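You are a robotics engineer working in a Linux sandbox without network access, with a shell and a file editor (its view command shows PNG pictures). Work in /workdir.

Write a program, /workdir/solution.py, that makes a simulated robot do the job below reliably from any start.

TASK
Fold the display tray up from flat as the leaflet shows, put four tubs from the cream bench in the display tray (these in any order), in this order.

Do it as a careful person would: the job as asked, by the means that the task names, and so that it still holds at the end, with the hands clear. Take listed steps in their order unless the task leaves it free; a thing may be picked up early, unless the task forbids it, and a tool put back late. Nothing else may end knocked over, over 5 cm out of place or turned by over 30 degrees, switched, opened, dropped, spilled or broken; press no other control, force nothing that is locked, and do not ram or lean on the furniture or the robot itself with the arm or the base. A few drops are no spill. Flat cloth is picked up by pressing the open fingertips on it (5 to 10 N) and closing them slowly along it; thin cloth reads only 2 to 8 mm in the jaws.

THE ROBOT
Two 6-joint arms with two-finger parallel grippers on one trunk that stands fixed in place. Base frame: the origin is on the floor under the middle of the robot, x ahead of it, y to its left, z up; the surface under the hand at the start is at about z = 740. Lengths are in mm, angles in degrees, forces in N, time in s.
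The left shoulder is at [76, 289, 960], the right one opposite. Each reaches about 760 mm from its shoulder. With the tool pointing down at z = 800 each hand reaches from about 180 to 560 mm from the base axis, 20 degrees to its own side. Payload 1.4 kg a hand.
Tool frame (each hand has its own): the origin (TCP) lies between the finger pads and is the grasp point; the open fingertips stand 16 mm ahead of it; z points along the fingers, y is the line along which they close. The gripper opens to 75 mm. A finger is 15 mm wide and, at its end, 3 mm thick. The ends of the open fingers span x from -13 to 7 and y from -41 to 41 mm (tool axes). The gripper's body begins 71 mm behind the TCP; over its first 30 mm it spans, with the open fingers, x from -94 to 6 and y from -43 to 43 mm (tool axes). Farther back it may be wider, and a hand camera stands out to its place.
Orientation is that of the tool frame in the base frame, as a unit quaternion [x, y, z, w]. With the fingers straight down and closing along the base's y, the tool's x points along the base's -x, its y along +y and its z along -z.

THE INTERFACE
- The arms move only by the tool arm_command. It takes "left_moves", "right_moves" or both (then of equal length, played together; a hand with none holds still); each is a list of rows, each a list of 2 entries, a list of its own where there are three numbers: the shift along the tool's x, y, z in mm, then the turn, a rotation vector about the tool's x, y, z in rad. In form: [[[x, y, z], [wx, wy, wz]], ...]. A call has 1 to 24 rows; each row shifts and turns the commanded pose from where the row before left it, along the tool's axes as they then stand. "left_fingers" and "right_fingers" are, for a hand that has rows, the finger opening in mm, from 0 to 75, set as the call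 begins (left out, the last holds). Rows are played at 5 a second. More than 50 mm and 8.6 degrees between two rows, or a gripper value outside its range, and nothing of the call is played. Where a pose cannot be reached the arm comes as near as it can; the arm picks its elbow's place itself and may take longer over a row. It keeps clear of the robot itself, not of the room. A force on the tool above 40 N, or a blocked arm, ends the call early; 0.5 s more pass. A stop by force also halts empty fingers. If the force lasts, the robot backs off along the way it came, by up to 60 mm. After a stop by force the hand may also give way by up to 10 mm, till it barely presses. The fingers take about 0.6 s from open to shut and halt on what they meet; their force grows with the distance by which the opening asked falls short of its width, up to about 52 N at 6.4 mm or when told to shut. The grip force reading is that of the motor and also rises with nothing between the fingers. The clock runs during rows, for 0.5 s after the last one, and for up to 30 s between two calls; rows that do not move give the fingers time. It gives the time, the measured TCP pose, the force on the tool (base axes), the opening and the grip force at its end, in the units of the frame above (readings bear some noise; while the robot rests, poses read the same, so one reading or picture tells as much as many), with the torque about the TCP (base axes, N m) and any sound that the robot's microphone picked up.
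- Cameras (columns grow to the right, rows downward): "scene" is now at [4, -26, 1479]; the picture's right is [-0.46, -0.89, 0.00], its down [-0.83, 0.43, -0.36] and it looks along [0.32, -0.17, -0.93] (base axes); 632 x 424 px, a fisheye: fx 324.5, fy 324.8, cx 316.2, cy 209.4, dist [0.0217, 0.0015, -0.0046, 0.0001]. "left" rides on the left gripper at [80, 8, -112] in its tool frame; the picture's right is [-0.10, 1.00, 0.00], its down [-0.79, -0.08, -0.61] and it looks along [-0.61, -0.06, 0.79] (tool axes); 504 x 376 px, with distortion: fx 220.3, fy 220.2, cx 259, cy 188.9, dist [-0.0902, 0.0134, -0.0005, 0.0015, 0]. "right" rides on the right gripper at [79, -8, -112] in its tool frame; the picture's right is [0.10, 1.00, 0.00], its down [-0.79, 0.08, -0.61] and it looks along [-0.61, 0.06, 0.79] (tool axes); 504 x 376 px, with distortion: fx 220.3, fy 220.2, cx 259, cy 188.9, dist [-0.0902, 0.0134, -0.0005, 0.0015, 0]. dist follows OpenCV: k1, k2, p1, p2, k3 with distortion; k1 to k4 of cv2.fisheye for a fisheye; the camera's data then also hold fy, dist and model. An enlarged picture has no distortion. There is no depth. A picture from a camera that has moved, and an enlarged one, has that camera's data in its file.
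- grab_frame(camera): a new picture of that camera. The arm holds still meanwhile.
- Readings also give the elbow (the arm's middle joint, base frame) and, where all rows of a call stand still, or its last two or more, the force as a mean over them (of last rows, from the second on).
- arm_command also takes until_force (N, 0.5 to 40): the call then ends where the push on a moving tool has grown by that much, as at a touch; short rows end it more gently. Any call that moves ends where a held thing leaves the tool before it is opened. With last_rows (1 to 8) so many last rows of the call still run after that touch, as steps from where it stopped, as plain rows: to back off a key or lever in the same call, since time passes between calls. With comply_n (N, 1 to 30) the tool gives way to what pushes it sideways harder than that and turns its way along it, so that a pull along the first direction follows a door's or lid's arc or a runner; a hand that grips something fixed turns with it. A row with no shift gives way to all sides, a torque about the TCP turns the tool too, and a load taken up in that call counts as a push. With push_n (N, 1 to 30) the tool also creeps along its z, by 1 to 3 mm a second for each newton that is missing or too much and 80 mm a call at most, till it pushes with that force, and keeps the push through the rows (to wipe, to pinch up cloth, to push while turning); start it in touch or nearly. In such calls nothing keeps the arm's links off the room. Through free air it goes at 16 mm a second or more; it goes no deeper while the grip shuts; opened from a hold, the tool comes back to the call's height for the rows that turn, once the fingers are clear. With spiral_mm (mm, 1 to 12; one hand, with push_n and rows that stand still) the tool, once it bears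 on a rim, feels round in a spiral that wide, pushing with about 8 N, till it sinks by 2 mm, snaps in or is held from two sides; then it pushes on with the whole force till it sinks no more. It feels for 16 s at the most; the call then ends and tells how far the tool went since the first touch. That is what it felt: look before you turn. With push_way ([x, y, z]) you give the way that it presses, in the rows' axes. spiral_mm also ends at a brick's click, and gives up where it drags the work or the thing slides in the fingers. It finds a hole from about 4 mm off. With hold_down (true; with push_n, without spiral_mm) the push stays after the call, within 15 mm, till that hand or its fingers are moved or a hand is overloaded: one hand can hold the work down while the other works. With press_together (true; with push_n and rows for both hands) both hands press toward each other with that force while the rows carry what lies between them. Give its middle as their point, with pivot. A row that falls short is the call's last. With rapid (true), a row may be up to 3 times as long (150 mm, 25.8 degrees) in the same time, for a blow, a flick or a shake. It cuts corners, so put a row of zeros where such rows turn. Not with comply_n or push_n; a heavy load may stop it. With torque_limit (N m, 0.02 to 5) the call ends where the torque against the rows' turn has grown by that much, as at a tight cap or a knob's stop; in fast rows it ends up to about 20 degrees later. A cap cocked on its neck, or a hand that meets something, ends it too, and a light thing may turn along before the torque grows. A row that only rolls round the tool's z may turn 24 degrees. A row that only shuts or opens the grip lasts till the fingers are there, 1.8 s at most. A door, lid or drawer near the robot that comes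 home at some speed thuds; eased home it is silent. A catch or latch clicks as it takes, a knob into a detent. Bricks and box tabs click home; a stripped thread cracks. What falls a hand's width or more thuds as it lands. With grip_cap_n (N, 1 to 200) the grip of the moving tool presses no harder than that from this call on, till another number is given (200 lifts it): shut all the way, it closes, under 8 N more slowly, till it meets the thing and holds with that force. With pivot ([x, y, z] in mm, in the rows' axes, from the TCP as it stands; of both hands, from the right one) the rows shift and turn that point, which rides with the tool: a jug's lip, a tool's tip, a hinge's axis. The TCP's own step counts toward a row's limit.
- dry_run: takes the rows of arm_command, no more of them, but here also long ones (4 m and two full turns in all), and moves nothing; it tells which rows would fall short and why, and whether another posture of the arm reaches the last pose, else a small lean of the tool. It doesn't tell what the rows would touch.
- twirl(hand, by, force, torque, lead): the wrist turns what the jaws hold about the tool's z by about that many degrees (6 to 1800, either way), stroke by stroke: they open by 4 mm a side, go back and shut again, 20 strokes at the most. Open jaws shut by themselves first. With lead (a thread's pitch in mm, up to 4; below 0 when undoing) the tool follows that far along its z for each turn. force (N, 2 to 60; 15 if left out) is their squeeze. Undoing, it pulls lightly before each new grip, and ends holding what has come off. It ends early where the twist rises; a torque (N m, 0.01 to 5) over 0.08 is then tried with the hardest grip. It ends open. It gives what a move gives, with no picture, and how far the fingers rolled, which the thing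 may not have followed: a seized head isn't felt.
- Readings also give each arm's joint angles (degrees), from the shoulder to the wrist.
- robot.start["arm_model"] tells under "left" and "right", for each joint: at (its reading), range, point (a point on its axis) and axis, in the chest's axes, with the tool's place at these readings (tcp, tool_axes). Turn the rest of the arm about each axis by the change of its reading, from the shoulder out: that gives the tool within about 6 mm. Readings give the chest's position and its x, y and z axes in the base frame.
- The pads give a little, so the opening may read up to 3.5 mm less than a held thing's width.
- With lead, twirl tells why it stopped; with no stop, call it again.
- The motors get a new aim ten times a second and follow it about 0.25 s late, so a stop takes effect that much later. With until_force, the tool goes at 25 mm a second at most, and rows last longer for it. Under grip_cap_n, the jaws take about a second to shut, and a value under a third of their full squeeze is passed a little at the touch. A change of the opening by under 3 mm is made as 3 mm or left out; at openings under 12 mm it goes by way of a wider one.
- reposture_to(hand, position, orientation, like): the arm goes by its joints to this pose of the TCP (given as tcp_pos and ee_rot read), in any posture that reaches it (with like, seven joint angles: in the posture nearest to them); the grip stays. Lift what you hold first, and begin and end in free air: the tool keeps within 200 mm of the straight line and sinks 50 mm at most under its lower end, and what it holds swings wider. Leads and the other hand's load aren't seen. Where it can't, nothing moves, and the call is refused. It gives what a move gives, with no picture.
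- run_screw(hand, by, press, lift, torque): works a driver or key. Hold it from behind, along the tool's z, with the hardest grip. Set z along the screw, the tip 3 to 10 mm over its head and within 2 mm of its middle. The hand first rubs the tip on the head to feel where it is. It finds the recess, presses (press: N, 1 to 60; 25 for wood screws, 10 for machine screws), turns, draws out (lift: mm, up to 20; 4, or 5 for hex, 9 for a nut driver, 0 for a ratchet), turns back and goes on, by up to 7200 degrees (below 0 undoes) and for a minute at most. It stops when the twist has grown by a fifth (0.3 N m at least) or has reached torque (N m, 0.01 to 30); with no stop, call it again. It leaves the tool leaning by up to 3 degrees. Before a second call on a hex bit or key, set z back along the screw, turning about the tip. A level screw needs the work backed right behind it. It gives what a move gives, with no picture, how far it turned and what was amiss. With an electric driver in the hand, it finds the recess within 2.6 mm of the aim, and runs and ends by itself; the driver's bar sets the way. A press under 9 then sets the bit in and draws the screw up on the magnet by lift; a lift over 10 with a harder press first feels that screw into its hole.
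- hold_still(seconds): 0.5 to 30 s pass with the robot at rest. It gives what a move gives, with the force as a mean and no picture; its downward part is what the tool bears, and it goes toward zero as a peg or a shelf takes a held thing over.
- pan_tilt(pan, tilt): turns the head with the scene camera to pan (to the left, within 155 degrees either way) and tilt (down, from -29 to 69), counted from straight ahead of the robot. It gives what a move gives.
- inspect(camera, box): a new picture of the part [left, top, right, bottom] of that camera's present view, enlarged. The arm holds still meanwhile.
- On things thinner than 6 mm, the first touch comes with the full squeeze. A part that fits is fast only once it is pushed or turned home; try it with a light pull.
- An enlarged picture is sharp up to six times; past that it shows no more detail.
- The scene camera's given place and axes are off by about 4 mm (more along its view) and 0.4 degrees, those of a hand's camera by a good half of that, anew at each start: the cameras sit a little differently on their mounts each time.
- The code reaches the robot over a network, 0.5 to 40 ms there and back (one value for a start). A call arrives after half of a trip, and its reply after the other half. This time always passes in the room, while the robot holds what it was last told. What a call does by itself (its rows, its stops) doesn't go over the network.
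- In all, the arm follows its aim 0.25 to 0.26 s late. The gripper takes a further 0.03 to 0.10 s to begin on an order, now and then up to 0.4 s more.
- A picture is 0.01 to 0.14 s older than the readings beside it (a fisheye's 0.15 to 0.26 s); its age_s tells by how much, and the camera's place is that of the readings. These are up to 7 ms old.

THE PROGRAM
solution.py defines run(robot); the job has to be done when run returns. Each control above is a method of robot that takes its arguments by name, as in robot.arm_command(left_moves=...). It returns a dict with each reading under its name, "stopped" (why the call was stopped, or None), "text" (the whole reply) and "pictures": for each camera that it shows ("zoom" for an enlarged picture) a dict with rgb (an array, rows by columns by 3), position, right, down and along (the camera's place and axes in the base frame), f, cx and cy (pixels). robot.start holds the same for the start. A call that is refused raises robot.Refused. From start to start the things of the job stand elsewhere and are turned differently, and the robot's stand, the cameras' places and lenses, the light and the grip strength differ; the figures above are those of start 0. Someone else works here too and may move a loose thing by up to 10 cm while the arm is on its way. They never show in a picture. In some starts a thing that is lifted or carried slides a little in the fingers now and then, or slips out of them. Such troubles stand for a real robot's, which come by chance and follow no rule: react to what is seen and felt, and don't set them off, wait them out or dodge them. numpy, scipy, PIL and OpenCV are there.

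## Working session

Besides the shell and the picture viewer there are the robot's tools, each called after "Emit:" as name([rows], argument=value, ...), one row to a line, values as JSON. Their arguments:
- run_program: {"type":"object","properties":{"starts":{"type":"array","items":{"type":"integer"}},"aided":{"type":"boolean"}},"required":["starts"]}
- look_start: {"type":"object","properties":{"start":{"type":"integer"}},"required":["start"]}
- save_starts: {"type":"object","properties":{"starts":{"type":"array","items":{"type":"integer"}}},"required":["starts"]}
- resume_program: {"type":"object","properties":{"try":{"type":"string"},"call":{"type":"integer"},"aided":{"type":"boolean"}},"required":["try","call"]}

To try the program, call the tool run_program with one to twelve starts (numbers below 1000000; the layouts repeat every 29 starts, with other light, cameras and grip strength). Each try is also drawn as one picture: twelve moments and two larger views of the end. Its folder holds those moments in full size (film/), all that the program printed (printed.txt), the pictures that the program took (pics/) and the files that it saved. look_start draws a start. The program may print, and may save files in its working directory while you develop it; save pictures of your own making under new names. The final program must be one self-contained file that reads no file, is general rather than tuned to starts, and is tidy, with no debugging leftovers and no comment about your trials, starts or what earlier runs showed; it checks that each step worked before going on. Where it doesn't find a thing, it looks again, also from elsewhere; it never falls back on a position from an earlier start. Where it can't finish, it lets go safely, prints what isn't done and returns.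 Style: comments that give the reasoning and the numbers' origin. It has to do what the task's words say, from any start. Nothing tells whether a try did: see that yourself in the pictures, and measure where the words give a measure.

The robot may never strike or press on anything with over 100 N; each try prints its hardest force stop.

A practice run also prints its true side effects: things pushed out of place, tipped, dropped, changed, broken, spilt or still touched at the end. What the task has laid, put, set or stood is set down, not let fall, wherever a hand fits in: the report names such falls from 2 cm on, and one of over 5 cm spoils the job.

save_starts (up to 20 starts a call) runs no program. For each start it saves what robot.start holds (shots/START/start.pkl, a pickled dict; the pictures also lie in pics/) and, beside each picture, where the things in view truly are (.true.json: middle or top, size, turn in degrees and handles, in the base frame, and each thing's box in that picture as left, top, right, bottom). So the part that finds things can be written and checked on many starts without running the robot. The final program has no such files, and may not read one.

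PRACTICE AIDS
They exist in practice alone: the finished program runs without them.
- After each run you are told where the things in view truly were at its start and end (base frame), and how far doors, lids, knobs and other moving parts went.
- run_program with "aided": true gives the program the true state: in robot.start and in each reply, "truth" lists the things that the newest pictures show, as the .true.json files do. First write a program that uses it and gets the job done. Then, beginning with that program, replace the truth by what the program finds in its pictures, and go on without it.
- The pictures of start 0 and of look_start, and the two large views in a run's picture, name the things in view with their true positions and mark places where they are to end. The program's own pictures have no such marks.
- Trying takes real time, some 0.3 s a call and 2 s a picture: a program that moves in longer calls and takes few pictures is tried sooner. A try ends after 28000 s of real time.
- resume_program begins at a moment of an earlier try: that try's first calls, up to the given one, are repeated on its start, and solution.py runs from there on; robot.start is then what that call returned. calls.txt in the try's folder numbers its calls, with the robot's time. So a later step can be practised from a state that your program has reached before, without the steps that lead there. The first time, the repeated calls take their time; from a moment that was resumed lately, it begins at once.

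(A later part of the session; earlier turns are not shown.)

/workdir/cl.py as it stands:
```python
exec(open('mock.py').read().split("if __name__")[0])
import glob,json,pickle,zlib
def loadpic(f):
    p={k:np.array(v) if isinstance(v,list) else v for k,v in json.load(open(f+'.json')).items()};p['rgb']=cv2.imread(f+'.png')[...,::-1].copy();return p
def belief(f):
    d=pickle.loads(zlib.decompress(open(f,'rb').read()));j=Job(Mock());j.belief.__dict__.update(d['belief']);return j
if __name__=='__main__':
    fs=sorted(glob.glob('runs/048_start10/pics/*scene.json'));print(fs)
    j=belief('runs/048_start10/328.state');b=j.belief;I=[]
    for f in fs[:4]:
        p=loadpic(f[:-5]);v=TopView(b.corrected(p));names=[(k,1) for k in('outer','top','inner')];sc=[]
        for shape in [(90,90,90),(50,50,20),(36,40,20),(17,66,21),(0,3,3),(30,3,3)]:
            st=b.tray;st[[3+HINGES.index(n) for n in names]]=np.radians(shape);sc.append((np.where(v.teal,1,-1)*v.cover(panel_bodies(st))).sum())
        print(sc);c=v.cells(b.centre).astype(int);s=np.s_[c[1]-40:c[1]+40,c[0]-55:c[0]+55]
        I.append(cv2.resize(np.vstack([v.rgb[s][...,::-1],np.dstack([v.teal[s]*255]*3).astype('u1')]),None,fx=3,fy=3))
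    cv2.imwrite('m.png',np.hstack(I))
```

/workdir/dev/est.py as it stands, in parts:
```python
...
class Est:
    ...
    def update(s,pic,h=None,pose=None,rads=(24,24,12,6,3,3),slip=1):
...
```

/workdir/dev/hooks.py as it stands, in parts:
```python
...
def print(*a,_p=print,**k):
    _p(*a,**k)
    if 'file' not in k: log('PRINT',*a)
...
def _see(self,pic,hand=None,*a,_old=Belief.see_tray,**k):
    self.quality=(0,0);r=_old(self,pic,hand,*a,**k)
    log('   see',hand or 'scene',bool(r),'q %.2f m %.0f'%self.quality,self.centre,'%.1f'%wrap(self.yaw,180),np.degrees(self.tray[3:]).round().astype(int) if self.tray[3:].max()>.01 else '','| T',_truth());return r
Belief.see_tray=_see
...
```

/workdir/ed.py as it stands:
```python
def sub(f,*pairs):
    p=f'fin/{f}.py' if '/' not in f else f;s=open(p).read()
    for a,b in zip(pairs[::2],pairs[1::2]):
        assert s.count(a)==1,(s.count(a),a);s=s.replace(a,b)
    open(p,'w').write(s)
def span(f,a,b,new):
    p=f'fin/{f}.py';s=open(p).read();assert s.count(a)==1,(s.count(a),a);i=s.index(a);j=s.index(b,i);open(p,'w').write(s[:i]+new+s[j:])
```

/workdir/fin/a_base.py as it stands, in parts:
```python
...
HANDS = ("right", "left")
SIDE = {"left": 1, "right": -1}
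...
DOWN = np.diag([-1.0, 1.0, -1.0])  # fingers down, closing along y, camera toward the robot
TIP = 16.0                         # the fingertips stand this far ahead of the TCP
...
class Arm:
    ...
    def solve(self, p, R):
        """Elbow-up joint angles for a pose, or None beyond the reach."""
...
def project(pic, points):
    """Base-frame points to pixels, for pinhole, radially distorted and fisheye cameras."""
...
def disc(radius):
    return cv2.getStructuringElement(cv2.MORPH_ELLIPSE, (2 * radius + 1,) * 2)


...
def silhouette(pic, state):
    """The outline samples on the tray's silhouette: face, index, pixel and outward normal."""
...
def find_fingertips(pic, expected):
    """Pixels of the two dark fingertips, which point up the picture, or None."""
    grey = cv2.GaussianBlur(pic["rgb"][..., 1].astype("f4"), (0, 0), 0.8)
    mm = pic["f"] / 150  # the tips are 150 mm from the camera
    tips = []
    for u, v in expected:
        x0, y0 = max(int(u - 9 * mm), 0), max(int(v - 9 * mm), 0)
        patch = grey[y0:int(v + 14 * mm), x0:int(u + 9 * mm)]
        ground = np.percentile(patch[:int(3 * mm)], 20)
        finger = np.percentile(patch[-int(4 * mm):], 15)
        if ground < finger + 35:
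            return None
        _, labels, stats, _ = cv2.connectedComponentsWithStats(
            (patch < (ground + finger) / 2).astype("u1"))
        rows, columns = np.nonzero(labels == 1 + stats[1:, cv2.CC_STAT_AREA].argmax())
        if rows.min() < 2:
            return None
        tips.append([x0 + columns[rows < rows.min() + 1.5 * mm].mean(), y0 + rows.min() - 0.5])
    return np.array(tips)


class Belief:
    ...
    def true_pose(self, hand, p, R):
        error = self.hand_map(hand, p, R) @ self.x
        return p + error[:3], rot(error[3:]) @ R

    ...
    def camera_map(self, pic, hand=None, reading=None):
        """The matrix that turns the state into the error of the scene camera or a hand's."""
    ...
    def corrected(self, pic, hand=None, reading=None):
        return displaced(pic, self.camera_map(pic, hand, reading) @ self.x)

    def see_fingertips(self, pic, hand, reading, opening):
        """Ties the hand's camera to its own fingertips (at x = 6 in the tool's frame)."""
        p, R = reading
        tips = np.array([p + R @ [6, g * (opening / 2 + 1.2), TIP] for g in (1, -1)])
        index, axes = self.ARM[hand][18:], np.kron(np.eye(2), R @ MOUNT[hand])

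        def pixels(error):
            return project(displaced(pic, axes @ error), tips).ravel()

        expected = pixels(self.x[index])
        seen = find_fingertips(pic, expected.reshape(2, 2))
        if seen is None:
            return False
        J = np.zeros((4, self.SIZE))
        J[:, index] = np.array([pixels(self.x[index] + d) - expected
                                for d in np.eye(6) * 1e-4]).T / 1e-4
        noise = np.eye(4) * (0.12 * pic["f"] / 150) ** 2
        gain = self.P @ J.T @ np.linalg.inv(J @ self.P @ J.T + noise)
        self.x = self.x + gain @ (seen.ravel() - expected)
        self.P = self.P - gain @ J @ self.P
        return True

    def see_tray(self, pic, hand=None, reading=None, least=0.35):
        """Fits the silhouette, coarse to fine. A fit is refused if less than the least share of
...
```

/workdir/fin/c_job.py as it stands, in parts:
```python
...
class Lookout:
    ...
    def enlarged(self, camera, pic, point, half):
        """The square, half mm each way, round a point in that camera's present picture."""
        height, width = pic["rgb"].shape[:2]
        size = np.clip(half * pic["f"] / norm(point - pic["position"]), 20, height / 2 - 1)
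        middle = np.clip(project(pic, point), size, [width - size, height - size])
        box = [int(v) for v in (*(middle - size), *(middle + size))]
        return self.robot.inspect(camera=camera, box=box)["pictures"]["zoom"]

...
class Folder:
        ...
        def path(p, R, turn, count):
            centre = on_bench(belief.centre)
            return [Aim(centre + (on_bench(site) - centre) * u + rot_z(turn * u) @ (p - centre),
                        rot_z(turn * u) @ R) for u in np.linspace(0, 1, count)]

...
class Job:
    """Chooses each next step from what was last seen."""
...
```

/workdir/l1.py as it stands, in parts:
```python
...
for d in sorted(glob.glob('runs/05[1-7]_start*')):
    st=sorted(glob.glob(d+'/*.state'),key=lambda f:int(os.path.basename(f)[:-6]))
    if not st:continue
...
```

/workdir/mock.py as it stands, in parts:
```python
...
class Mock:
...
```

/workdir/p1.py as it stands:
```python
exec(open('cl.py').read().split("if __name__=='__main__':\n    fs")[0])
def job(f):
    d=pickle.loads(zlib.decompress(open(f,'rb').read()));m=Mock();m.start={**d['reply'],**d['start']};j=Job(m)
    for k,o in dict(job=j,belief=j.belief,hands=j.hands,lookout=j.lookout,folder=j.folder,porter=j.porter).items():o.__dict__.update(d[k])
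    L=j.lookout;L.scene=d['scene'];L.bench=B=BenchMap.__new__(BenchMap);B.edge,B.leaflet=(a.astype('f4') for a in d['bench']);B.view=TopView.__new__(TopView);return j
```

```bash
cd /workdir && sed -n 1,200p runs/057_start17/log.txt | cut -c1-190 | grep -v "fold_ear\|stand_wall\|put_down\|pick \|approach" | head -130
```

```text
   see scene True q 1.00 m 0 [514.6 106.8] -57.1  | T (516,101,741|-57) 
   found [ 521.1 -190.6] [361.5 323.7] [ 622.6 -151.4] [299.3  47. ] filled 0 | T  (523,-199,780) (625,-159,780) (301,40,780) (362,317,780)
STEP 5 t 4 real 8 calibrate site None
reposture right [ 0.  -0.2 -0.1] None
reposture left [ 0.2  0.3 -0.1] None
   see right True q 0.86 m 0 [514.7 105.6] -57.2  | T (516,101,741|-57) 
   see right True q 0.86 m 8 [514.5 105. ] -57.1  | T (516,101,741|-57) 
   see right True q 0.82 m 7 [513.8 103.8] -57.1  | T (516,101,741|-57) 
   see right True q 0.84 m 2 [513.9 103. ] -57.1  | T (516,101,741|-57) 
   see left True q 0.88 m 5 [515.8 100.9] -57.3  | T (516,101,741|-57) 
   see left True q 0.68 m 52 [519.   99.1] -57.7  | T (516,101,741|-57) 
   see left True q 0.64 m 16 [515.4 101.1] -57.3  | T (516,101,741|-57) 
   see left True q 0.42 m 53 [514.4 100.3] -57.0  | T (516,101,741|-57) 
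   see scene True q 1.00 m 0 [514.4 100.5] -57.0  | T (516,101,741|-57) 
   found [ 521.3 -196.8] [360.6 317.2] [ 622.8 -157.5] [298.9  40.7] filled 0 | T  (523,-199,780) (625,-159,780) (301,40,780) (362,317,780)
STEP 38 t 46 real 63 stand_aside [ 521.3 -196.8] site [465.  30.]
   tubs right [ 521.3 -196.8] -> [ 519. -202.] [ 617.7 -163.4] | T  (523,-199,780) (625,-159,780) (301,40,780) (362,317,780)
  44    56 transfer    r [ 423.7 -140.4   65.3] L [-15  21] e [2.4 1.9 0.9] F [-3 -7  1] w 46.4 17.1
   see scene True q 1.00 m 0 [514.5 100.6] -57.0  | T (516,101,741|-57) 
   found [ 619.3 -328.4] [360.6 317.2] [ 622.8 -157.5] [298.9  40.7] filled 0 | T  (622,-330,780) (625,-159,780) (301,40,780) (362,317,780)
STEP 51 t 65 real 88 stand_aside [360.6 317.2] site [465.  30.]
   tubs left [360.6 317.2] -> [358.4 317.1] | T  (622,-330,780) (625,-159,780) (301,40,780) (362,317,780)
  57    73 transfer    l [327.6  26.3  61.5] L [-1  0] e [ 0.9 -2.9 -0.8] F [ 2 -4  1] w 46.1 16.5
   see scene True q 1.00 m 0 [514.5 100.7] -57.0  | T (516,101,741|-57) 
   found [ 619.4 -328.3] [360.5 384.8] [ 622.8 -157.5] [299.   40.8] filled 0 | T  (622,-330,780) (361,385,780) (301,40,780) (625,-159,780)
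STEP 64 t 80 real 110 stand_aside [ 622.8 -157.5] site [465.  30.]
   tubs right [ 622.8 -157.5] -> [ 622.  -162.2] | T  (622,-330,780) (361,385,780) (301,40,780) (625,-159,780)
  70    90 transfer    r [330.1 -55.2  66.3] L [-13  32] e [-2.2  1.  -0.9] F [-4 -8  1] w 44.6 16.2
   see scene True q 1.00 m 0 [514.5 100.6] -57.0  | T (516,101,741|-57) 
   found [ 619.3 -328.4] [360.5 384.8] [ 639.2 -205.8] [299.   40.8] filled 0 | T  (622,-330,780) (361,385,780) (642,-208,780) (301,40,780)
STEP 77 t 99 real 136 stand_aside [299.   40.8] site [465.  30.]
   tubs left [299.   40.8] -> [295.8  37.9] | T  (622,-330,780) (361,385,780) (642,-208,780) (301,40,780)
  83   110 transfer    l [280.5 -83.8  63.8] L [0 1] e [0.  0.3 0. ] F [-2  3  0] w 45.4 16.5
   see scene True q 1.00 m 0 [514.5 100.7] -57.0  | T (516,101,741|-57) 
   found [ 619.3 -328.3] [360.5 384.9] [291.3 289.2] [ 639.3 -205.6] filled 0 | T  (622,-330,780) (361,385,780) (642,-208,780) (292,289,780)
STEP 90 t 116 real 163 drag [465.  30.] 57.01888103606245 site [465.  30.]
  91   121 drag        r [  63.9 -109.9   89.5] L [-5 17] e [-1.   0.1 -0.5] F [ 0 -7  0] w 0.0 38.5
  91   121 drag        l [ 63.  105.8  89. ] L [15 13] e [-1.9 -4.1 -0.9] F [ 4 -5  0] w 0.0 38.7
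  92   122 drag        r [  63.3 -111.1   12. ] L [-6 18] e [-1.7 -1.   0. ] F [0 0 1] w 0.0 38.7
  92   122 drag        l [ 67.5 100.6  16.7] L [14 12] e [ 2.3 -9.   4.8] F [ 6 -6 12] w 0.0 38.4
  93   124 drag        r [  64.7 -114.3    2.5] L [-6 17] e [-1.8 11.4 11.9] F [-1 -1 21] w 0.0 38.7
  93   124 drag        l [71.1 96.9  7.6] L [13 11] e [-6.4 -1.4 18.8] F [ 2 -2 30] w 0.0 38.4
!! drag stopped in row 9 (right hand): the force on the tool passed its limit at 40 N (the readings are from after the stop); the commanded pose is now the measured one []
  94   126 drag        r [ 124.2 -107.7    6. ] L [-5 18] e [0. 0. 0.] F [0 5 5] w 0.4 1.1
  94   126 drag        l [70.3 52.6 16.8] L [17 17] e [0. 0. 0.] F [ 5 -5  8] w 0.0 38.6
   SNAP 0 !!drag (511,69,741|-39) 
PRINT drag was interrupted: stopped in row 9 (right hand): the force on the tool passed its limit at 40 N (the readings are from after the stop); the commanded pose is now the measured one
  96   128 back_off    r [ 123.5 -112.2  116.3] L [-5 18] e [ 1.1  1.8 -3.6] F [ 0  1 -2] w 0.0 0.0
reposture right [-0.3  0.2  1.7] None
  98   131 back_off    l [ 74.5  49.2 115.6] L [18 17] e [-1.5  2.2 -5. ] F [-1  0 -2] w 0.0 38.8
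reposture left [-2.8  0.  -1. ] None
   see scene False q 0.10 m 6 [514.5 100.7] -57.0  | T (511,69,742|-39) 
   see scene True q 1.00 m 1 [509.5  69.3] -39.4  | T (511,69,742|-39) 
   found [ 619.  -328.1] [360.6 385. ] [291.4 289.3] [ 638.9 -205.7] filled 0 | T  (622,-330,780) (361,385,780) (642,-208,780) (292,289,780)
STEP 103 t 136 real 195 drag [465.  30.] 39.401725968194995 site [465.  30.]
 104   140 drag        r [112.   30.2  92.2] L [16 11] e [2.  0.2 2.3] F [ 6 -2  0] w 0.0 0.0
 104   140 drag        l [109.  -29.6  90.3] L [-8 18] e [-1.   0.3  0.3] F [0 0 1] w 0.0 38.5
 105   141 drag        r [114.9  28.3  13.9] L [15 11] e [ 4.7 -1.6  1.9] F [-1  0  2] w 0.0 0.2
 105   141 drag        l [105.4 -37.1  16.4] L [-7 16] e [-4.3 -6.7  4.5] F [ 0 -1 13] w 0.0 39.2
 106   143 drag        r [117.3  28.3   2.3] L [14 11] e [-8.6  2.5 11.5] F [ 1  0 22] w 0.0 0.1
 106   143 drag        l [103.9 -42.    6.1] L [-7 15] e [-0.6  3.4 16.8] F [-2 -5 31] w 0.0 38.8
 107   146 drag        r [119.1  94.5   2.9] L [12  9] e [ 16.4 -17.7   8.1] F [10 -6 22] w 0.0 0.1
 107   146 drag        l [ 18.2 -83.1  11.8] L [-13  21] e [38.1 42.1 17.2] F [11  3 16] w 0.0 38.1
 108   148 drag        r [105.5  52.9  14. ] L [ 7 18] e [-1.9 -1.1  0.8] F [-1  2 -2] w 0.0 0.1
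 108   148 drag        l [107.1 -16.4  20.7] L [ 2 20] e [ 2.6  3.9 -0.4] F [ 0  1 -3] w 0.0 38.6
 109   149 drag        r [93.2 70.7 90.4] L [ 8 19] e [-4.4  2.3  0.4] F [ 0  0 -1] w 0.0 0.0
 109   149 drag        l [ 99.7 -40.8  90. ] L [ 3 20] e [-0.7  3.4 -0. ] F [-1  3 -1] w 0.0 38.3
   see scene True q 1.00 m 28 [491.9  39.8] -10.0  | T (495,41,742|-10) 
   found [ 617.1 -328.6] [359.4 384.7] [290.1 288.9] [ 637.2 -206.2] filled 0 | T  (622,-330,780) (361,385,780) (642,-208,780) (292,289,780)
STEP 112 t 153 real 220 drag [465.  30.] 9.954405106449073 site [465.  30.]
 113   156 drag        r [111.5  -1.4  89.2] L [ 7 12] e [ 1.4 -1.4 -0.8] F [ 5 -5 -1] w 0.0 0.0
 113   156 drag        l [109.4   0.8  90.2] L [ 3 12] e [-0.6  0.8  0.2] F [ 1 -7  1] w 0.0 38.4
 114   158 drag        r [112.3  -4.2  11.6] L [ 6 12] e [ 2.1 -4.  -0.3] F [0 0 1] w 0.0 0.1
 114   158 drag        l [108.   -5.4  16.2] L [ 3 10] e [-1.9 -5.   4.2] F [ 1 -3 11] w 0.0 38.5
 115   159 drag        r [113.5  -4.1   2.1] L [ 6 12] e [-6.   4.7 10.1] F [ 4 -3 20] w 0.0 0.0
 115   159 drag        l [110.6  -9.    9.2] L [ 3 10] e [-3.3  1.7 17.1] F [ 0 -1 30] w 0.0 39.1
 116   161 drag        r [121.4   7.2   2.5] L [7 9] e [  2.1 -28.1   7.3] F [ 4 -9 19] w 0.0 0.0
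 116   161 drag        l [ 93.3 -35.1  12. ] L [ 1 18] e [ 7.3 56.2 14. ] F [ 7  9 17] w 0.0 38.5
 117   162 drag        r [108.    2.1  13.7] L [ 5 14] e [-3.6 -0.9  1. ] F [-1  6 -2] w 0.0 0.1
 117   162 drag        l [109.4  20.7  21.3] L [ 5 11] e [ 2.8  3.2 -0.3] F [ 0  0 -3] w 0.0 38.5
 118   164 drag        r [107.2  17.1  91.7] L [ 5 14] e [-2.3 -1.3  1.7] F [ 0  0 -3] w 0.0 0.1
 118   164 drag        l [111.4  -6.   89.1] L [ 5 11] e [ 2.5  1.2 -0.9] F [-2  5 -1] w 0.0 38.5
   see scene True q 1.00 m 27 [484.9  33.7] -3.4  | T (489,34,742|-3) 
   found [358.1 384.7] [ 616.2 -328.3] [288.9 288.9] [ 636.2 -206. ] filled 0 | T  (622,-330,780) (361,385,780) (642,-208,780) (292,289,780)
STEP 121 t 167 real 241 drag [465.  30.] 3.3667874346559046 site [465.  30.]
 122   171 drag        r [111.    1.1  90.8] L [ 6 12] e [1.  1.1 0.8] F [ 3 -6  0] w 0.0 0.1
 122   171 drag        l [109.1  -0.6  91.4] L [5 8] e [-0.8 -0.6  1.4] F [ 1 -6  0] w 0.0 38.5
 123   172 drag        r [111.7  -3.3  12.7] L [ 5 11] e [ 1.5 -3.2  0.7] F [ 0 -1  1] w 0.0 0.1
 123   172 drag        l [109.8  -7.7  15.7] L [5 7] e [-0.1 -7.3  3.7] F [ 2 -3 10] w 0.0 38.6
 124   174 drag        r [113.4  -3.6   2.4] L [ 5 12] e [-4.6  5.8 10.3] F [-1  2 20] w 0.0 0.0
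 124   174 drag        l [111.9 -11.1   9.5] L [4 6] e [-3.2 -3.2 16.5] F [ 0  1 31] w 0.0 38.4
 125   175 drag        r [115.5   0.3   3.2] L [ 5 10] e [  1.9 -23.5   7.2] F [ 2 -8 16] w 0.0 0.1
 125   175 drag        l [106.1 -21.1  11.8] L [ 3 13] e [ 1.8 50.7 13. ] F [ 5  9 18] w 0.0 38.4
 126   177 drag        r [109.3  -0.3  13.2] L [ 4 12] e [-2.9 -1.5 -0.2] F [ 0  1 -4] w 0.0 0.1
 126   177 drag        l [112.6  17.7  21. ] L [5 8] e [ 2.9  1.4 -0.5] F [ 0  1 -3] w 0.0 38.8
 127   178 drag        r [106.1  15.4  91. ] L [ 5 13] e [-3.7  3.6  1. ] F [ 1  1 -2] w 0.0 0.1
 127   178 drag        l [109.   -1.1  89.8] L [5 8] e [-0.5  3.3 -0.2] F [ 0  1 -2] w 0.0 38.7
   see scene True q 1.00 m 23 [482.6  32.9] -2.1  | T (488,34,742|-2) 
   found [ 615.4 -328. ] [356.9 384.7] [287.8 288.8] [ 635.3 -205.7] filled 0 | T  (622,-330,780) (361,385,780) (642,-208,780) (292,289,780)
STEP 130 t 182 real 263 fold_side right site [465.  30.]
 131   186 pin         l [10.5  0.  98. ] L [24 12] e [0.5 0.1 3. ] F [ 2 -5  1] w 0.0 38.8
   see left True q 0.75 m 38 [486.2  34.9] -3.5  | T (488,34,742|-2) 
 134   188 pin         l [10.1 -4.8 15. ] L [25 11] e [ 0.3 -4.4  2.9] F [ 1 -1  7] w 0.0 38.8
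 135   190 pin         l [11.8 -9.5  2.4] L [25 10] e [-22.8  10.9  28.5] F [ 5 -4 34] w 0.0 38.9
 136   193 pin         r [149.8  -2.2 109.2] L [ 5 13] e [-0.3 -2.2 -0.8] F [ 3 -6 -1] w 60.5 0.1
   see right True q 0.68 m 6 [486.4  30.1] -2.3  | T (490,31,741|-2) 
 139   196 lift_edge   r [107.1  -5.   13.8] L [ 4 12] e [ 2.4 -4.9 -0.8] F [0 1 2] w 60.5 0.0
 140   197 lift_edge   r [105.1  -4.    3.9] L [ 4 12] e [ 1. -0.  5.] F [ 3 -5 15] w 60.5 0.1
!! lift_edge stopped in row 6 (left hand): the force on the tool passed its limit at 40 N (the readings are from after the stop); the commanded pose is now the measured one []
 141   198 lift_edge   r [103.3  -4.5   5.9] L [ 4 12] e [0. 0. 0.] F [-2  6  3] w 60.5 0.0
 141   198 lift_edge   l [ 8.1 -3.8 13.6] L [27 11] e [0. 0. 0.] F [ 3 -2 11] w 0.0 0.0
   SNAP 1 !!lift_edge (490,25,741|-2) 
PRINT fold_side was interrupted: stopped in row 6 (left hand): the force on the tool passed its limit at 40 N (the readings are from after the stop); the commanded pose is now the measured o
 143   201 back_off    r [104.5  -7.1 118.1] L [ 4 12] e [-0.3  1.3 -1.3] F [ 0  0 -1] w 60.5 0.1
reposture right [-1.6 -0.7 -0.2] None
 145   204 back_off    l [ 16.5 -11.8 112.1] L [26 10] e [-0.8 -4.1 -9. ] F [ 0  1 -2] w 0.0 0.1
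reposture left [-1.5 -0.5  0.4] None
   see scene True q 1.00 m 1 [482.4  26.7] -2.1  | T (488,27,741|-2) 
   found [ 615.  -327.5] [356.2 385.4] [287.1 289.4] [ 634.8 -205.1] filled 0 | T  (622,-330,780) (361,385,780) (642,-208,780) (292,289,780)
STEP 149 t 208 real 306 fold_side right site [465.  30.]
 150   212 pin         l [10.2 -2.6 94.5] L [24 11] e [ 0.1 -2.5 -0.5] F [ 2 -6  0] w 0.0 0.0
   see left True q 0.86 m 20 [486.2  28.9] -3.3  | T (488,27,741|-2) 
 153   214 pin         l [10.1 -6.2 13.7] L [25 10] e [ 0.3 -5.9  1.6] F [ 2 -2  6] w 0.0 0.0
 154   216 pin         l [ 11.8 -11.1   1.5] L [25  9] e [-23.    7.8  27.9] F [ 5 -1 30] w 0.0 0.1
 155   220 pin         r [151.   -0.4 109.9] L [ 5 11] e [ 1.1 -0.3 -0.1] F [ 2 -5  0] w 60.5 0.0
   see right True q 0.68 m 2 [485.8  25.5] -2.3  | T (489,25,741|-2) 
 158   222 lift_edge   r [107.7  -3.3  14.6] L [ 4 11] e [ 3.  -3.2 -0. ] F [0 0 2] w 60.5 0.0
 159   223 lift_edge   r [105.6  -2.6   4.4] L [ 4 11] e [1.7 1.  5.5] F [ 0  2 13] w 60.5 0.1
!! lift_edge stopped in row 7 (left hand): the force on the tool passed its limit at 40 N (the readings are from after the stop); the commanded pose is now the measured one []
 160   225 lift_edge   r [104.5  -2.3   5.7] L [ 4 11] e [0. 0. 0.] F [1 1 3] w 60.5 0.4
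```

```bash
cd /workdir && ls runs/057_start17/pics | grep json | head -30 | tr '\n' ' '; ls shots | tr '\n' ' '; cat mock.py | head -30; ls *.py | tr '\n' ' '
```

```text
000_left.json 000_right.json 000_scene.json 004_scene.json 005_zoom.json 011_right.json 012_zoom.json 015_right.json 019_right.json 023_right.json 028_left.json 029_zoom.json 033_left.json 036_left.json 040_left.json 044_scene.json 045_zoom.json 048_right.json 060_scene.json 061_zoom.json 064_left.json 075_scene.json 076_zoom.json 079_right.json 091_scene.json 092_zoom.json 095_left.json 106_scene.json 107_zoom.json 113_zoom.json 0 1 10 11 12 13 14 15 16 17 18 19 2 20 21 22 23 24 25 26 27 28 3 4 5 6 7 8 9 import pickle,sys,inspect as I
exec(''.join(open(f'fin/{f}.py').read() for f in('a_base','b_motion','c_job')))
np.set_printoptions(precision=1,suppress=True,linewidth=160)
class Mock:
    Refused=KeyError
    def __init__(s,n=3):
        s.start=pickle.load(open(f'shots/{n}/start.pkl','rb'));s.r=dict(s.start);s.worst={};s.t=0
        s.c={h:(np.array(s.r[h+'_tcp_pos'],float),Rotation.from_quat(s.r[h+'_ee_rot']).as_matrix()) for h in HANDS}
    def arm_command(s,**kw):
        st=[f.function for f in I.stack(0)[1:6]];name=[f for f in st if f not in('play','move','swing','grip','insist','shut')][0]
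        n=max(len(kw.get(h+'_moves',[])) for h in HANDS);s.t+=n/5+.5
        for i in range(n):
            for h in HANDS:
                if h+'_moves' not in kw:continue
                d,w=kw[h+'_moves'][i];assert norm(d)<50 and norm(w)<.15,(name,d,w)
                p,R=s.c[h];s.c[h]=(p+R@d,R@rot(w));k=(name,h[0]);sl=s.job.hands.arms[h].slack(*s.c[h])
                s.worst[k]=min(s.worst.get(k,99),sl)
        for h in HANDS:
            s.r[h+'_tcp_pos']=s.c[h][0];s.r[h+'_ee_rot']=Rotation.from_matrix(s.c[h][1]).as_quat()
            if h+'_fingers' in kw:s.r[h+'_gripper_width']={'tuck':10,'swivel':2.5,'pick':46}.get(name,0) if kw[h+'_fingers']<5 else kw[h+'_fingers']
        s.r['text']='';s.r['stopped']=None;return dict(s.r)
def fresh(c,yaw,n=3):
    m=Mock(n);j=m.job=Job(m);b=j.belief;b.set_pose(c,yaw,1);L=j.lookout
    L.confirm_tray=lambda h:0;L.tray_from=lambda h:1;L.angle_of=lambda *a:85;L.tray_from=lambda h:[b.set_hinge(n,20) for n in HINGES if n[0]=='zz'] or 1
    j.hands.reaches_=j.hands.reaches;L.park();return m,j
if __name__=='__main__':
  for cx in(365,450,470,490):
    for cy in(0,50):
      for dyaw in (-8,8):
        m,j=fresh((cx,cy),dyaw);err=''
cl.py cl2.py ed.py geo.py l1.py mk.py mock.py p1.py r1.py r2.py sm.py solution.py summ.py t.py t1.py 
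```

```bash
cd /workdir && cat > cal.py <<'E'
# offline replay of the calibration from a run's saved pictures
exec(open('p1.py').read())
import os
def readings(d):
    n=int(d.split('start')[1].split('_')[0])%29;S=pickle.load(open(f'shots/{n}/start.pkl','rb'));M={}
    for h in HANDS:
        p=np.array(S[h+'_tcp_pos']);R=Rotation.from_quat(S[h+'_ee_rot']).as_matrix();c=S['pictures'][h]
        M[h]=(R.T@(np.array(c['position'])-p),R.T@np.c_[c['right'],c['down'],c['along']])
    def f(pic,h):
        R=Rotation.from_matrix(np.c_[pic['right'],pic['down'],pic['along']]@M[h][1].T).as_matrix();return pic['position']-R@M[h][0],R
    return f
def draw(pic,state,im,col):
    f,i,px,n=silhouette(pic,state)
    for u in px:cv2.circle(im,tuple(int(v) for v in u.round()),1,col,-1)
def replay(d,show=True):
    st=pickle.loads(zlib.decompress(open(sorted(glob.glob(d+'/*.state'),key=lambda f:int(os.path.basename(f)[:-6]))[0],'rb').read()))
    m=Mock();m.start={**st['reply'],**st['start']};j=Job(m);b=j.belief;b.__dict__.update(st['belief']);rd=readings(d)
    F=[f[:-5] for f in sorted(glob.glob(d+'/pics/*.json'))][5:];I=[]
    for k,f in enumerate(F):
        h=f.split('_')[-1]
        if h=='scene':break
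        if h=='zoom':continue
        pic=loadpic(f);r=rd(pic,h)
        if F[k+1].endswith('zoom'):b.see_fingertips(loadpic(F[k+1]),h,r,75)
        im=pic['rgb'][...,::-1].copy();draw(b.corrected(pic,h,r),b.tray,im,(0,0,255))
        ok=b.see_tray(pic,h,r);draw(b.corrected(pic,h,r),b.tray,im,(255,0,0));I.append(im)
        P=b.true_pose(h,np.array([450.,30*SIDE[h],756]),DOWN)
        print(h,ok,'q %.2f m %.0f'%b.quality,b.centre,'joints',np.degrees(b.x[b.ARM[h][:6]]),'err at work',P[0]-[450,30*SIDE[h],756])
    if show:
        I+=[I[0]*0]*(-len(I)%3);cv2.imwrite('t.png',np.vstack([np.hstack(I[i:i+3]) for i in range(0,len(I),3)]))
    return j
if __name__=='__main__':replay('runs/'+sys.argv[1])
E
python3 cal.py 057_start17
```

```text
right True q 0.85 m 0 [514.6 105.6] joints [ 0.3 -0.  -0.2  0.1 -0.4 -0. ] err at work [-1.6  4.6  1.8]
right True q 0.86 m 7 [514.3 104.9] joints [-0.1 -0.4 -0.9  0.6 -0.6 -0.6] err at work [0.  1.4 1. ]
right True q 0.82 m 7 [513.5 103.6] joints [-0.2  0.   0.2 -0.1 -1.2 -0.8] err at work [-0.6 -0.9  1.5]
right True q 0.83 m 2 [513.8 102.9] joints [-0.3 -0.4  0.1 -0.  -1.1 -0.8] err at work [-0.6 -1.5  1.3]
left True q 0.88 m 5 [515.5 100.9] joints [-0.5 -1.4  1.2  1.5  0.7  3.2] err at work [-0.4  6.  15.9]
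left True q 0.70 m 45 [518.5  99.3] joints [-0.6 -1.3 -0.7  2.1  1.2  2.6] err at work [ 3.   6.  11.7]
left True q 0.64 m 16 [514.9 101.3] joints [-0.6 -2.5  2.2  0.6  0.9  3. ] err at work [ 1.9  8.5 14.4]
left True q 0.42 m 50 [514.1 100.4] joints [-0.3 -3.4  1.   1.1  0.8  3.2] err at work [-1.   7.1 12.1]
```

View /workdir/t.png

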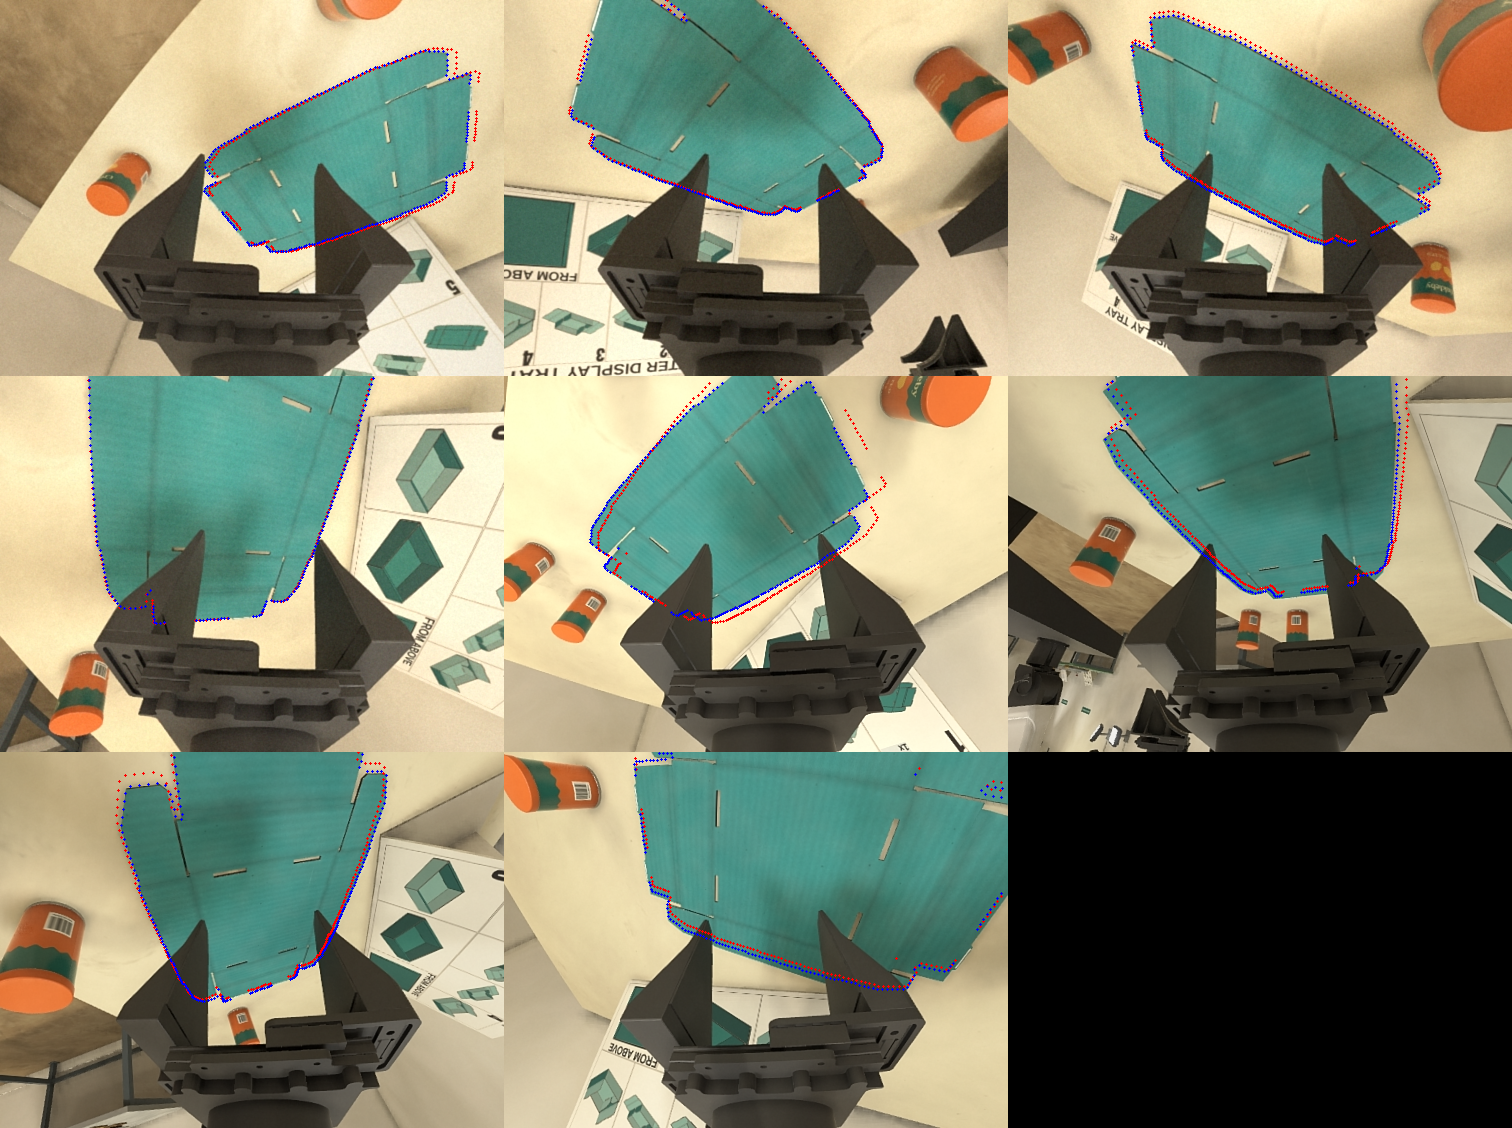

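```bash
cd /workdir && cat runs/057_start17/pics/028_left.json runs/057_start17/pics/011_right.json | tr -d ' \n'; echo; cat > cal2.py <<'E'
exec(open('cal.py').read().replace("if __name__=='__main__':replay","0 and replay"))
d='runs/'+sys.argv[1];j=replay(d,False);b=j.belief;rd=readings(d);T=np.array([float(v) for v in sys.argv[2:5]]) if len(sys.argv)>2 else None
F=[f[:-5] for f in sorted(glob.glob(d+'/pics/*.json'))][5:];I=[];x0,P0=b.x.copy(),b.P.copy()
for f in F:
    h=f.split('_')[-1]
    if h=='scene':break
    if h=='zoom':continue
    pic=loadpic(f);r=rd(pic,h);b.x=x0.copy();b.P=P0*0+np.eye(75)*1e-9
    A=b.camera_map(pic,h,r);e0=A@b.x
    i=b.ARM[h][12:18];b.P[i,i]=np.r_[[15]*3,[.04]*3]**2
    b.see_tray(pic,h,r);ok=b.see_tray(pic,h,r);e=b.camera_map(pic,h,r)@b.x
    print(h,ok,'q %.2f'%b.quality[0],'q',np.degrees(j.hands.arms[h].solve(*r)).round(),'model',e0[:3],np.degrees(e0[3:]),'free',e[:3],np.degrees(e[3:]))
E
python3 cal2.py 057_start17 | tail -8
```

```text
{"position":[366.0,169.3,1011.5],"right":[0.0958,0.9954,-0.0087],"down":[0.7824,-0.0698,0.6189],"along":[0.6154,-0.0661,-0.7855],"f":220.3,"cx":259.0,"cy":188.9,"fy":220.2,"dist":[-0.0902,0.0134,-0.0005,0.0015,0],"model":"radial","age_s":0.031}{"position":[338.8,-33.9,1013.4],"right":[-0.0933,0.9957,0.0004],"down":[0.7909,0.0738,0.6074],"along":[0.6047,0.057,-0.7944],"f":220.3,"cx":259.0,"cy":188.9,"fy":220.2,"dist":[-0.0902,0.0134,-0.0005,0.0015,0],"model":"radial","age_s":0.051}
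right True q 0.86 q [34. 55. 41. 84. 90. 35.] model [ 3.  -4.5 -2.3] [0.5 0.5 0.7] free [ 1.6 -3.4 -1.8] [0.5 0.2 0.6]
right True q 0.86 q [ 33.  62.  37.  70.  74. -35.] model [ 3.  -0.1 -2.5] [0.3 0.5 0.9] free [ 3.9 -0.4 -1.8] [0.2 0.6 0.9]
right True q 0.82 q [ 51.  48.  67.  48. 110.  -1.] model [ 5.1 -3.7 -2.2] [-0.5  1.   1. ] free [ 5.1 -3.8 -2.8] [-0.5  1.1  1. ]
right True q 0.84 q [32. 66. 35. 60. 80. 82.] model [ 1.3 -6.2 -3.6] [-0.2  0.3  0.9] free [-0.6 -4.7 -4.4] [-0.4 -0.   0.7]
left True q 0.88 q [18. 42. 64. 72. 90. 18.] model [ 0.1 -4.4  1.2] [2.6 0.7 1.1] free [-3.5 -5.9  1.5] [2.2 0.1 1.5]
left True q 0.86 q [ 12.  45.  71.  60.  69. -61.] model [-17.5  -5.6   7.7] [ 2.3 -0.8  1.5] free [-5.1  1.1  2.8] [1.8 1.2 1.6]
left True q 0.75 q [ 29.  21. 113.  23. 100. -26.] model [-9.4 -3.8 -1.7] [ 2.1 -0.7  1.9] free [-5.9  1.   0.1] [1.  0.1 1.9]
left True q 0.81 q [11. 47. 72. 47. 71. 57.] model [8.4 0.2 3.9] [1.7 2.1 0.7] free [-0.6 -7.3 -1.1] [1.9 1.2 1.7]
```

```bash
cd /workdir && cat > tips.py <<'E'
exec(open('cal.py').read().replace("if __name__=='__main__':replay","0 and replay"))
I=[]
for d in sorted(glob.glob('runs/'+sys.argv[1]+'*')):
    rd=readings(d);F=[f[:-5] for f in sorted(glob.glob(d+'/pics/*.json'))][5:]
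    for k,f in enumerate(F):
        h=f.split('_')[-1]
        if h=='scene':break
        if h!='zoom' and F[k+1].endswith('zoom'):
            p,R=rd(loadpic(f),h);z=loadpic(F[k+1]);ex=project(z,np.array([p+R@[6,g*38.7,TIP] for g in(1,-1)]));s=find_fingertips(z,ex);mm=z['f']/150
            im=z['rgb'][...,::-1].copy()
            for u in ex:cv2.circle(im,tuple(int(v) for v in u),4,(0,0,255),1)
            if s is not None:
                for u in s:cv2.circle(im,tuple(int(v) for v in u),3,(255,0,255),-1)
            print(d,h,None if s is None else ((s-ex)/mm).ravel())
            v=int(ex[:,1].mean());im=im[max(v-int(16*mm),0):][:int(32*mm)];I.append(cv2.resize(im,(500,150)))
I+=[I[0]*0]*(-len(I)%3);cv2.imwrite('t.png',np.vstack([np.hstack(I[i:i+3]) for i in range(0,len(I),3)]))
E
python3 tips.py 057
```

```text
runs/057_start0 right [-2.  -0.8 -4.2 -0.9]
runs/057_start0 left [-0.  -0.9 -2.6 -0.6]
runs/057_start11 right [ 5.  -1.9  1.8 -2.3]
runs/057_start11 left [ 3.7  0.2 -0.5  0.5]
runs/057_start12 right [-0.9  0.4 -2.4  0.6]
runs/057_start12 left [ 3.  -0.7  1.7 -0.9]
runs/057_start17 right [ 1.6 -0.8 -1.1 -1. ]
runs/057_start17 left [ 7.4 -3.5  0.6  2.2]
runs/057_start2 right [ 0.5 -0.7 -2.  -1.1]
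runs/057_start2 left [ 1.1 -1.2 -1.1 -1.1]
runs/057_start23 right [ 1.2  1.2 -0.2  1.2]
runs/057_start23 left [-1.1  2.7 -1.6  2.8]
runs/057_start24 right [-0.5  0.6 -2.1  0.7]
runs/057_start24 left [ 2.6  1.1 -0.1  1.2]
runs/057_start5 right None
runs/057_start5 left [-0.6 -0.4 -1.1 -0.4]
runs/057_start6 right [ 0.4  0.2 -2.9 -0.3]
runs/057_start6 left [-0.5 -3.9 -4.4 -4. ]
runs/057_start7 right [-3.3  0.5 -4.6  0.3]
runs/057_start7 left [ 3.6 -1.1 -0.1 -0.5]
runs/057_start8 right [ 1.3 -0.5 -1.2 -0.7]
runs/057_start8 left [ 0.9  0.4 -1.9  0.6]
runs/057_start9 right [-1.9 -1.5 -2.8 -1.6]
runs/057_start9 left [-0.9  0.5  0.1  0.5]
```

View /workdir/t.png

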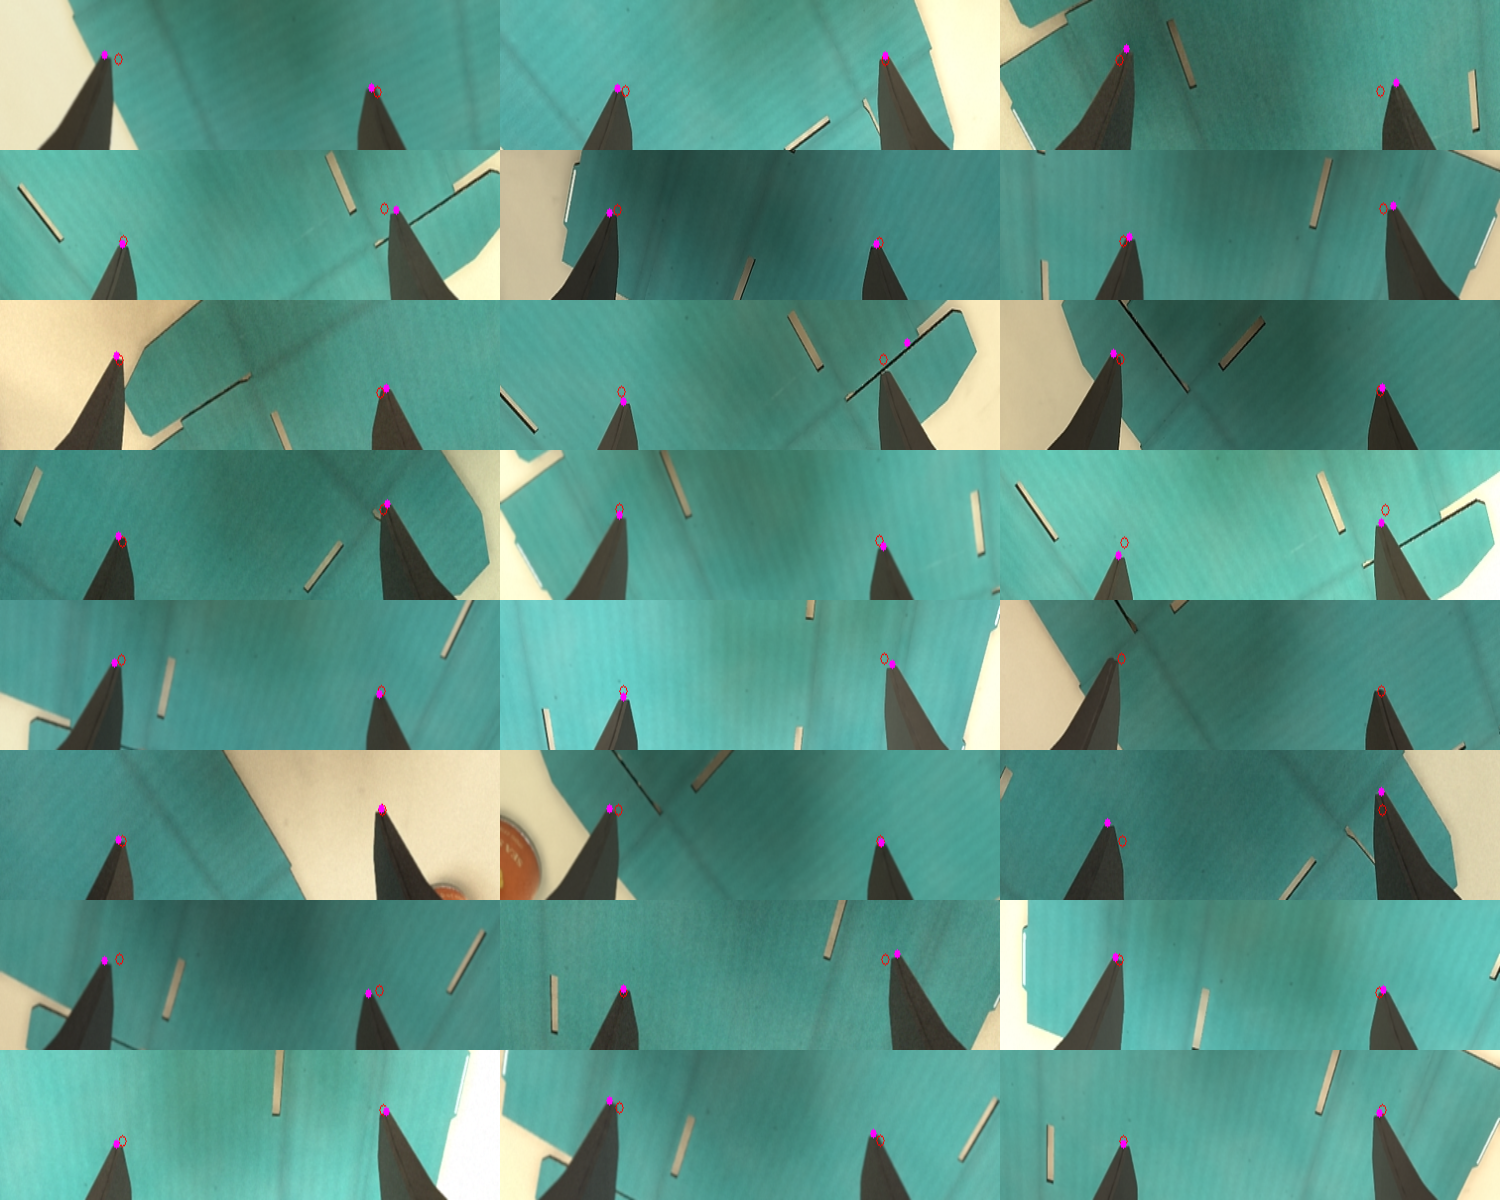

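```bash
cd /workdir && python3 - <<'E'
from ed import *
sub('a_base','''        _, labels, stats, _ = cv2.connectedComponentsWithStats(
            (patch < (ground + finger) / 2).astype("u1"))
''','''        # The slits in the card are as dark as a finger, but only 1 mm wide.
        dark = cv2.morphologyEx((patch < (ground + finger) / 2).astype("u1"), cv2.MORPH_OPEN, disc(int(mm)))
        count, labels, stats, _ = cv2.connectedComponentsWithStats(dark)
        if count < 2:
            return None
''')
sub('a_base','''        noise = np.eye(4) * (0.12 * pic["f"] / 150) ** 2
        gain = self.P @ J.T @ np.linalg.inv(J @ self.P @ J.T + noise)
        self.x = self.x + gain @ (seen.ravel() - expected)
''','''        firmness = np.linalg.inv(J @ self.P @ J.T + np.eye(4) * (0.12 * pic["f"] / 150) ** 2)
        miss = seen.ravel() - expected
        if miss @ firmness @ miss > 25:  # five standard deviations: that is not a fingertip
            return False
        gain = self.P @ J.T @ firmness
        self.x = self.x + gain @ miss
''')
s=open('tips.py').read().replace("print(d,h,None if s is None else ((s-ex)/mm).ravel())","b=Job(Mock()).belief;print(d,h,None if s is None else ((s-ex)/mm).ravel(),round(mm,1),b.see_fingertips(z,h,(p,R),75),b.x[b.ARM[h][18:21]])");open('tips.py','w').write(s)
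E
python3 tips.py 057; for d in runs/057*; do echo $d $(grep -A0 ' drag  ' $d/log.txt | awk '{print}' | python3 -c "
import sys,re
o={'r':[],'l':[]}
L=sys.stdin.read().split('\n')
for l in L:
    m=re.search(r'drag +(\w) \[\s*(\S+)\s+(\S+)\s+(\S+)\s*\].*F \[\s*(\S+)\s+(\S+)\s+(\S+)\]',l)
    if m and int(m.group(7))>14:o[m.group(1)].append(m.group(4))
print(o['r'][:4],o['l'][:4])"); done
```

```text
runs/057_start0 right [-2.  -0.8 -4.3 -0.9] 3.3 True [2.5 0.2 3.9]
runs/057_start0 left [ 0.  -0.9 -2.6 -0.6] 3.3 True [1.  0.  4.8]
runs/057_start11 right [ 5.  -1.9  1.8 -2.3] 3.3 True [-2.8  1.   6.1]
runs/057_start11 left [ 3.7  0.2 -0.5  0.5] 3.3 True [-1.3 -1.2  7.6]
runs/057_start12 right [-0.8  0.4 -2.4  0.6] 3.3 True [ 1.3 -0.8  2.9]
runs/057_start12 left [ 3.1 -0.7  1.7 -0.9] 3.3 True [-1.9  0.4  2.3]
runs/057_start17 right [ 1.7 -0.8 -1.1 -1. ] 3.3 True [-0.2  0.1  5.2]
runs/057_start17 left [0.9 2.4 0.6 2.2] 3.3 True [-0.6 -2.   0.5]
runs/057_start2 right [ 0.6 -0.7 -2.  -1.1] 3.3 True [0.6 0.2 4.6]
runs/057_start2 left [ 1.2 -1.2 -1.2 -1.1] 3.3 True [0.  0.4 4.3]
runs/057_start23 right [ 1.3  1.2 -0.2  1.2] 3.3 True [-0.5 -1.3  2.7]
runs/057_start23 left [-1.   2.7 -1.7  2.8] 3.3 True [ 1.1 -2.4  1.3]
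runs/057_start24 right [-0.4  0.6 -2.1  0.7] 3.3 True [ 1.  -0.9  2.9]
runs/057_start24 left [ 2.6  1.1 -0.1  1.2] 3.3 True [-1.  -1.6  5. ]
runs/057_start5 right None 3.3 False [0. 0. 0.]
runs/057_start5 left [-0.6 -0.4 -1.2 -0.4] 3.3 True [0.7 0.2 1.2]
runs/057_start6 right [ 0.4  0.2 -2.9 -0.3] 3.3 True [ 0.9 -0.7  5.9]
runs/057_start6 left [-0.5 -3.9 -4.5 -4. ] 3.3 True [2.  2.3 7.3]
runs/057_start7 right [-3.3  0.5 -4.6  0.3] 3.3 True [ 3.1 -0.6  2.3]
runs/057_start7 left [ 3.6 -1.1 -0.1 -0.5] 3.3 True [-1.4 -0.1  6.8]
runs/057_start8 right [ 1.4 -0.5 -1.2 -0.7] 3.3 True [-0.1 -0.1  4.7]
runs/057_start8 left [ 0.9  0.4 -2.   0.6] 3.3 True [ 0.4 -1.1  5.4]
runs/057_start9 right [-1.9 -1.5 -2.8 -1.6] 3.3 True [1.8 1.1 1.5]
runs/057_start9 left [-0.9  0.5  0.1  0.5] 3.3 True [ 0.3 -0.2 -1.8]
runs/057_start0 ['4.'] ['2.6', '3.2']
runs/057_start11 ['1.3', '3.', '1.2', '2.1'] ['3.8', '4.2', '3.7', '3.5']
runs/057_start12 ['0.', '0.2'] ['3.3', '3.9', '3.7', '2.9']
runs/057_start17 ['2.5', '2.3', '2.9', '2.1'] ['7.6', '6.1', '11.8', '9.2']
runs/057_start2 ['1.6', '1.6', '1.4', '0.5'] ['2.5', '3.5', '2.4', '3.4']
runs/057_start23 ['2.9', '2.9', '4.3', '2.9'] ['4.2', '3.8', '2.7', '4.']
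runs/057_start24 ['6.6', '6.4', '5.7', '6.5'] ['2.1', '4.1', '2.5', '4.']
runs/057_start5 ['3.2', '5.4', '3.8', '5.1'] ['3.1', '4.3', '3.', '2.5']
runs/057_start6 ['4.4', '4.'] ['2.3', '4.', '2.9', '3.9']
runs/057_start7 ['4.9', '4.9', '4.3'] ['2.5', '4.2', '2.5', '3.6']
runs/057_start8 ['5.', '5.8'] ['1.8', '4.', '2.2', '4.7']
runs/057_start9 ['3.4', '3.', '3.6', '3.3'] ['3.', '5.2', '3.2', '5.']
```

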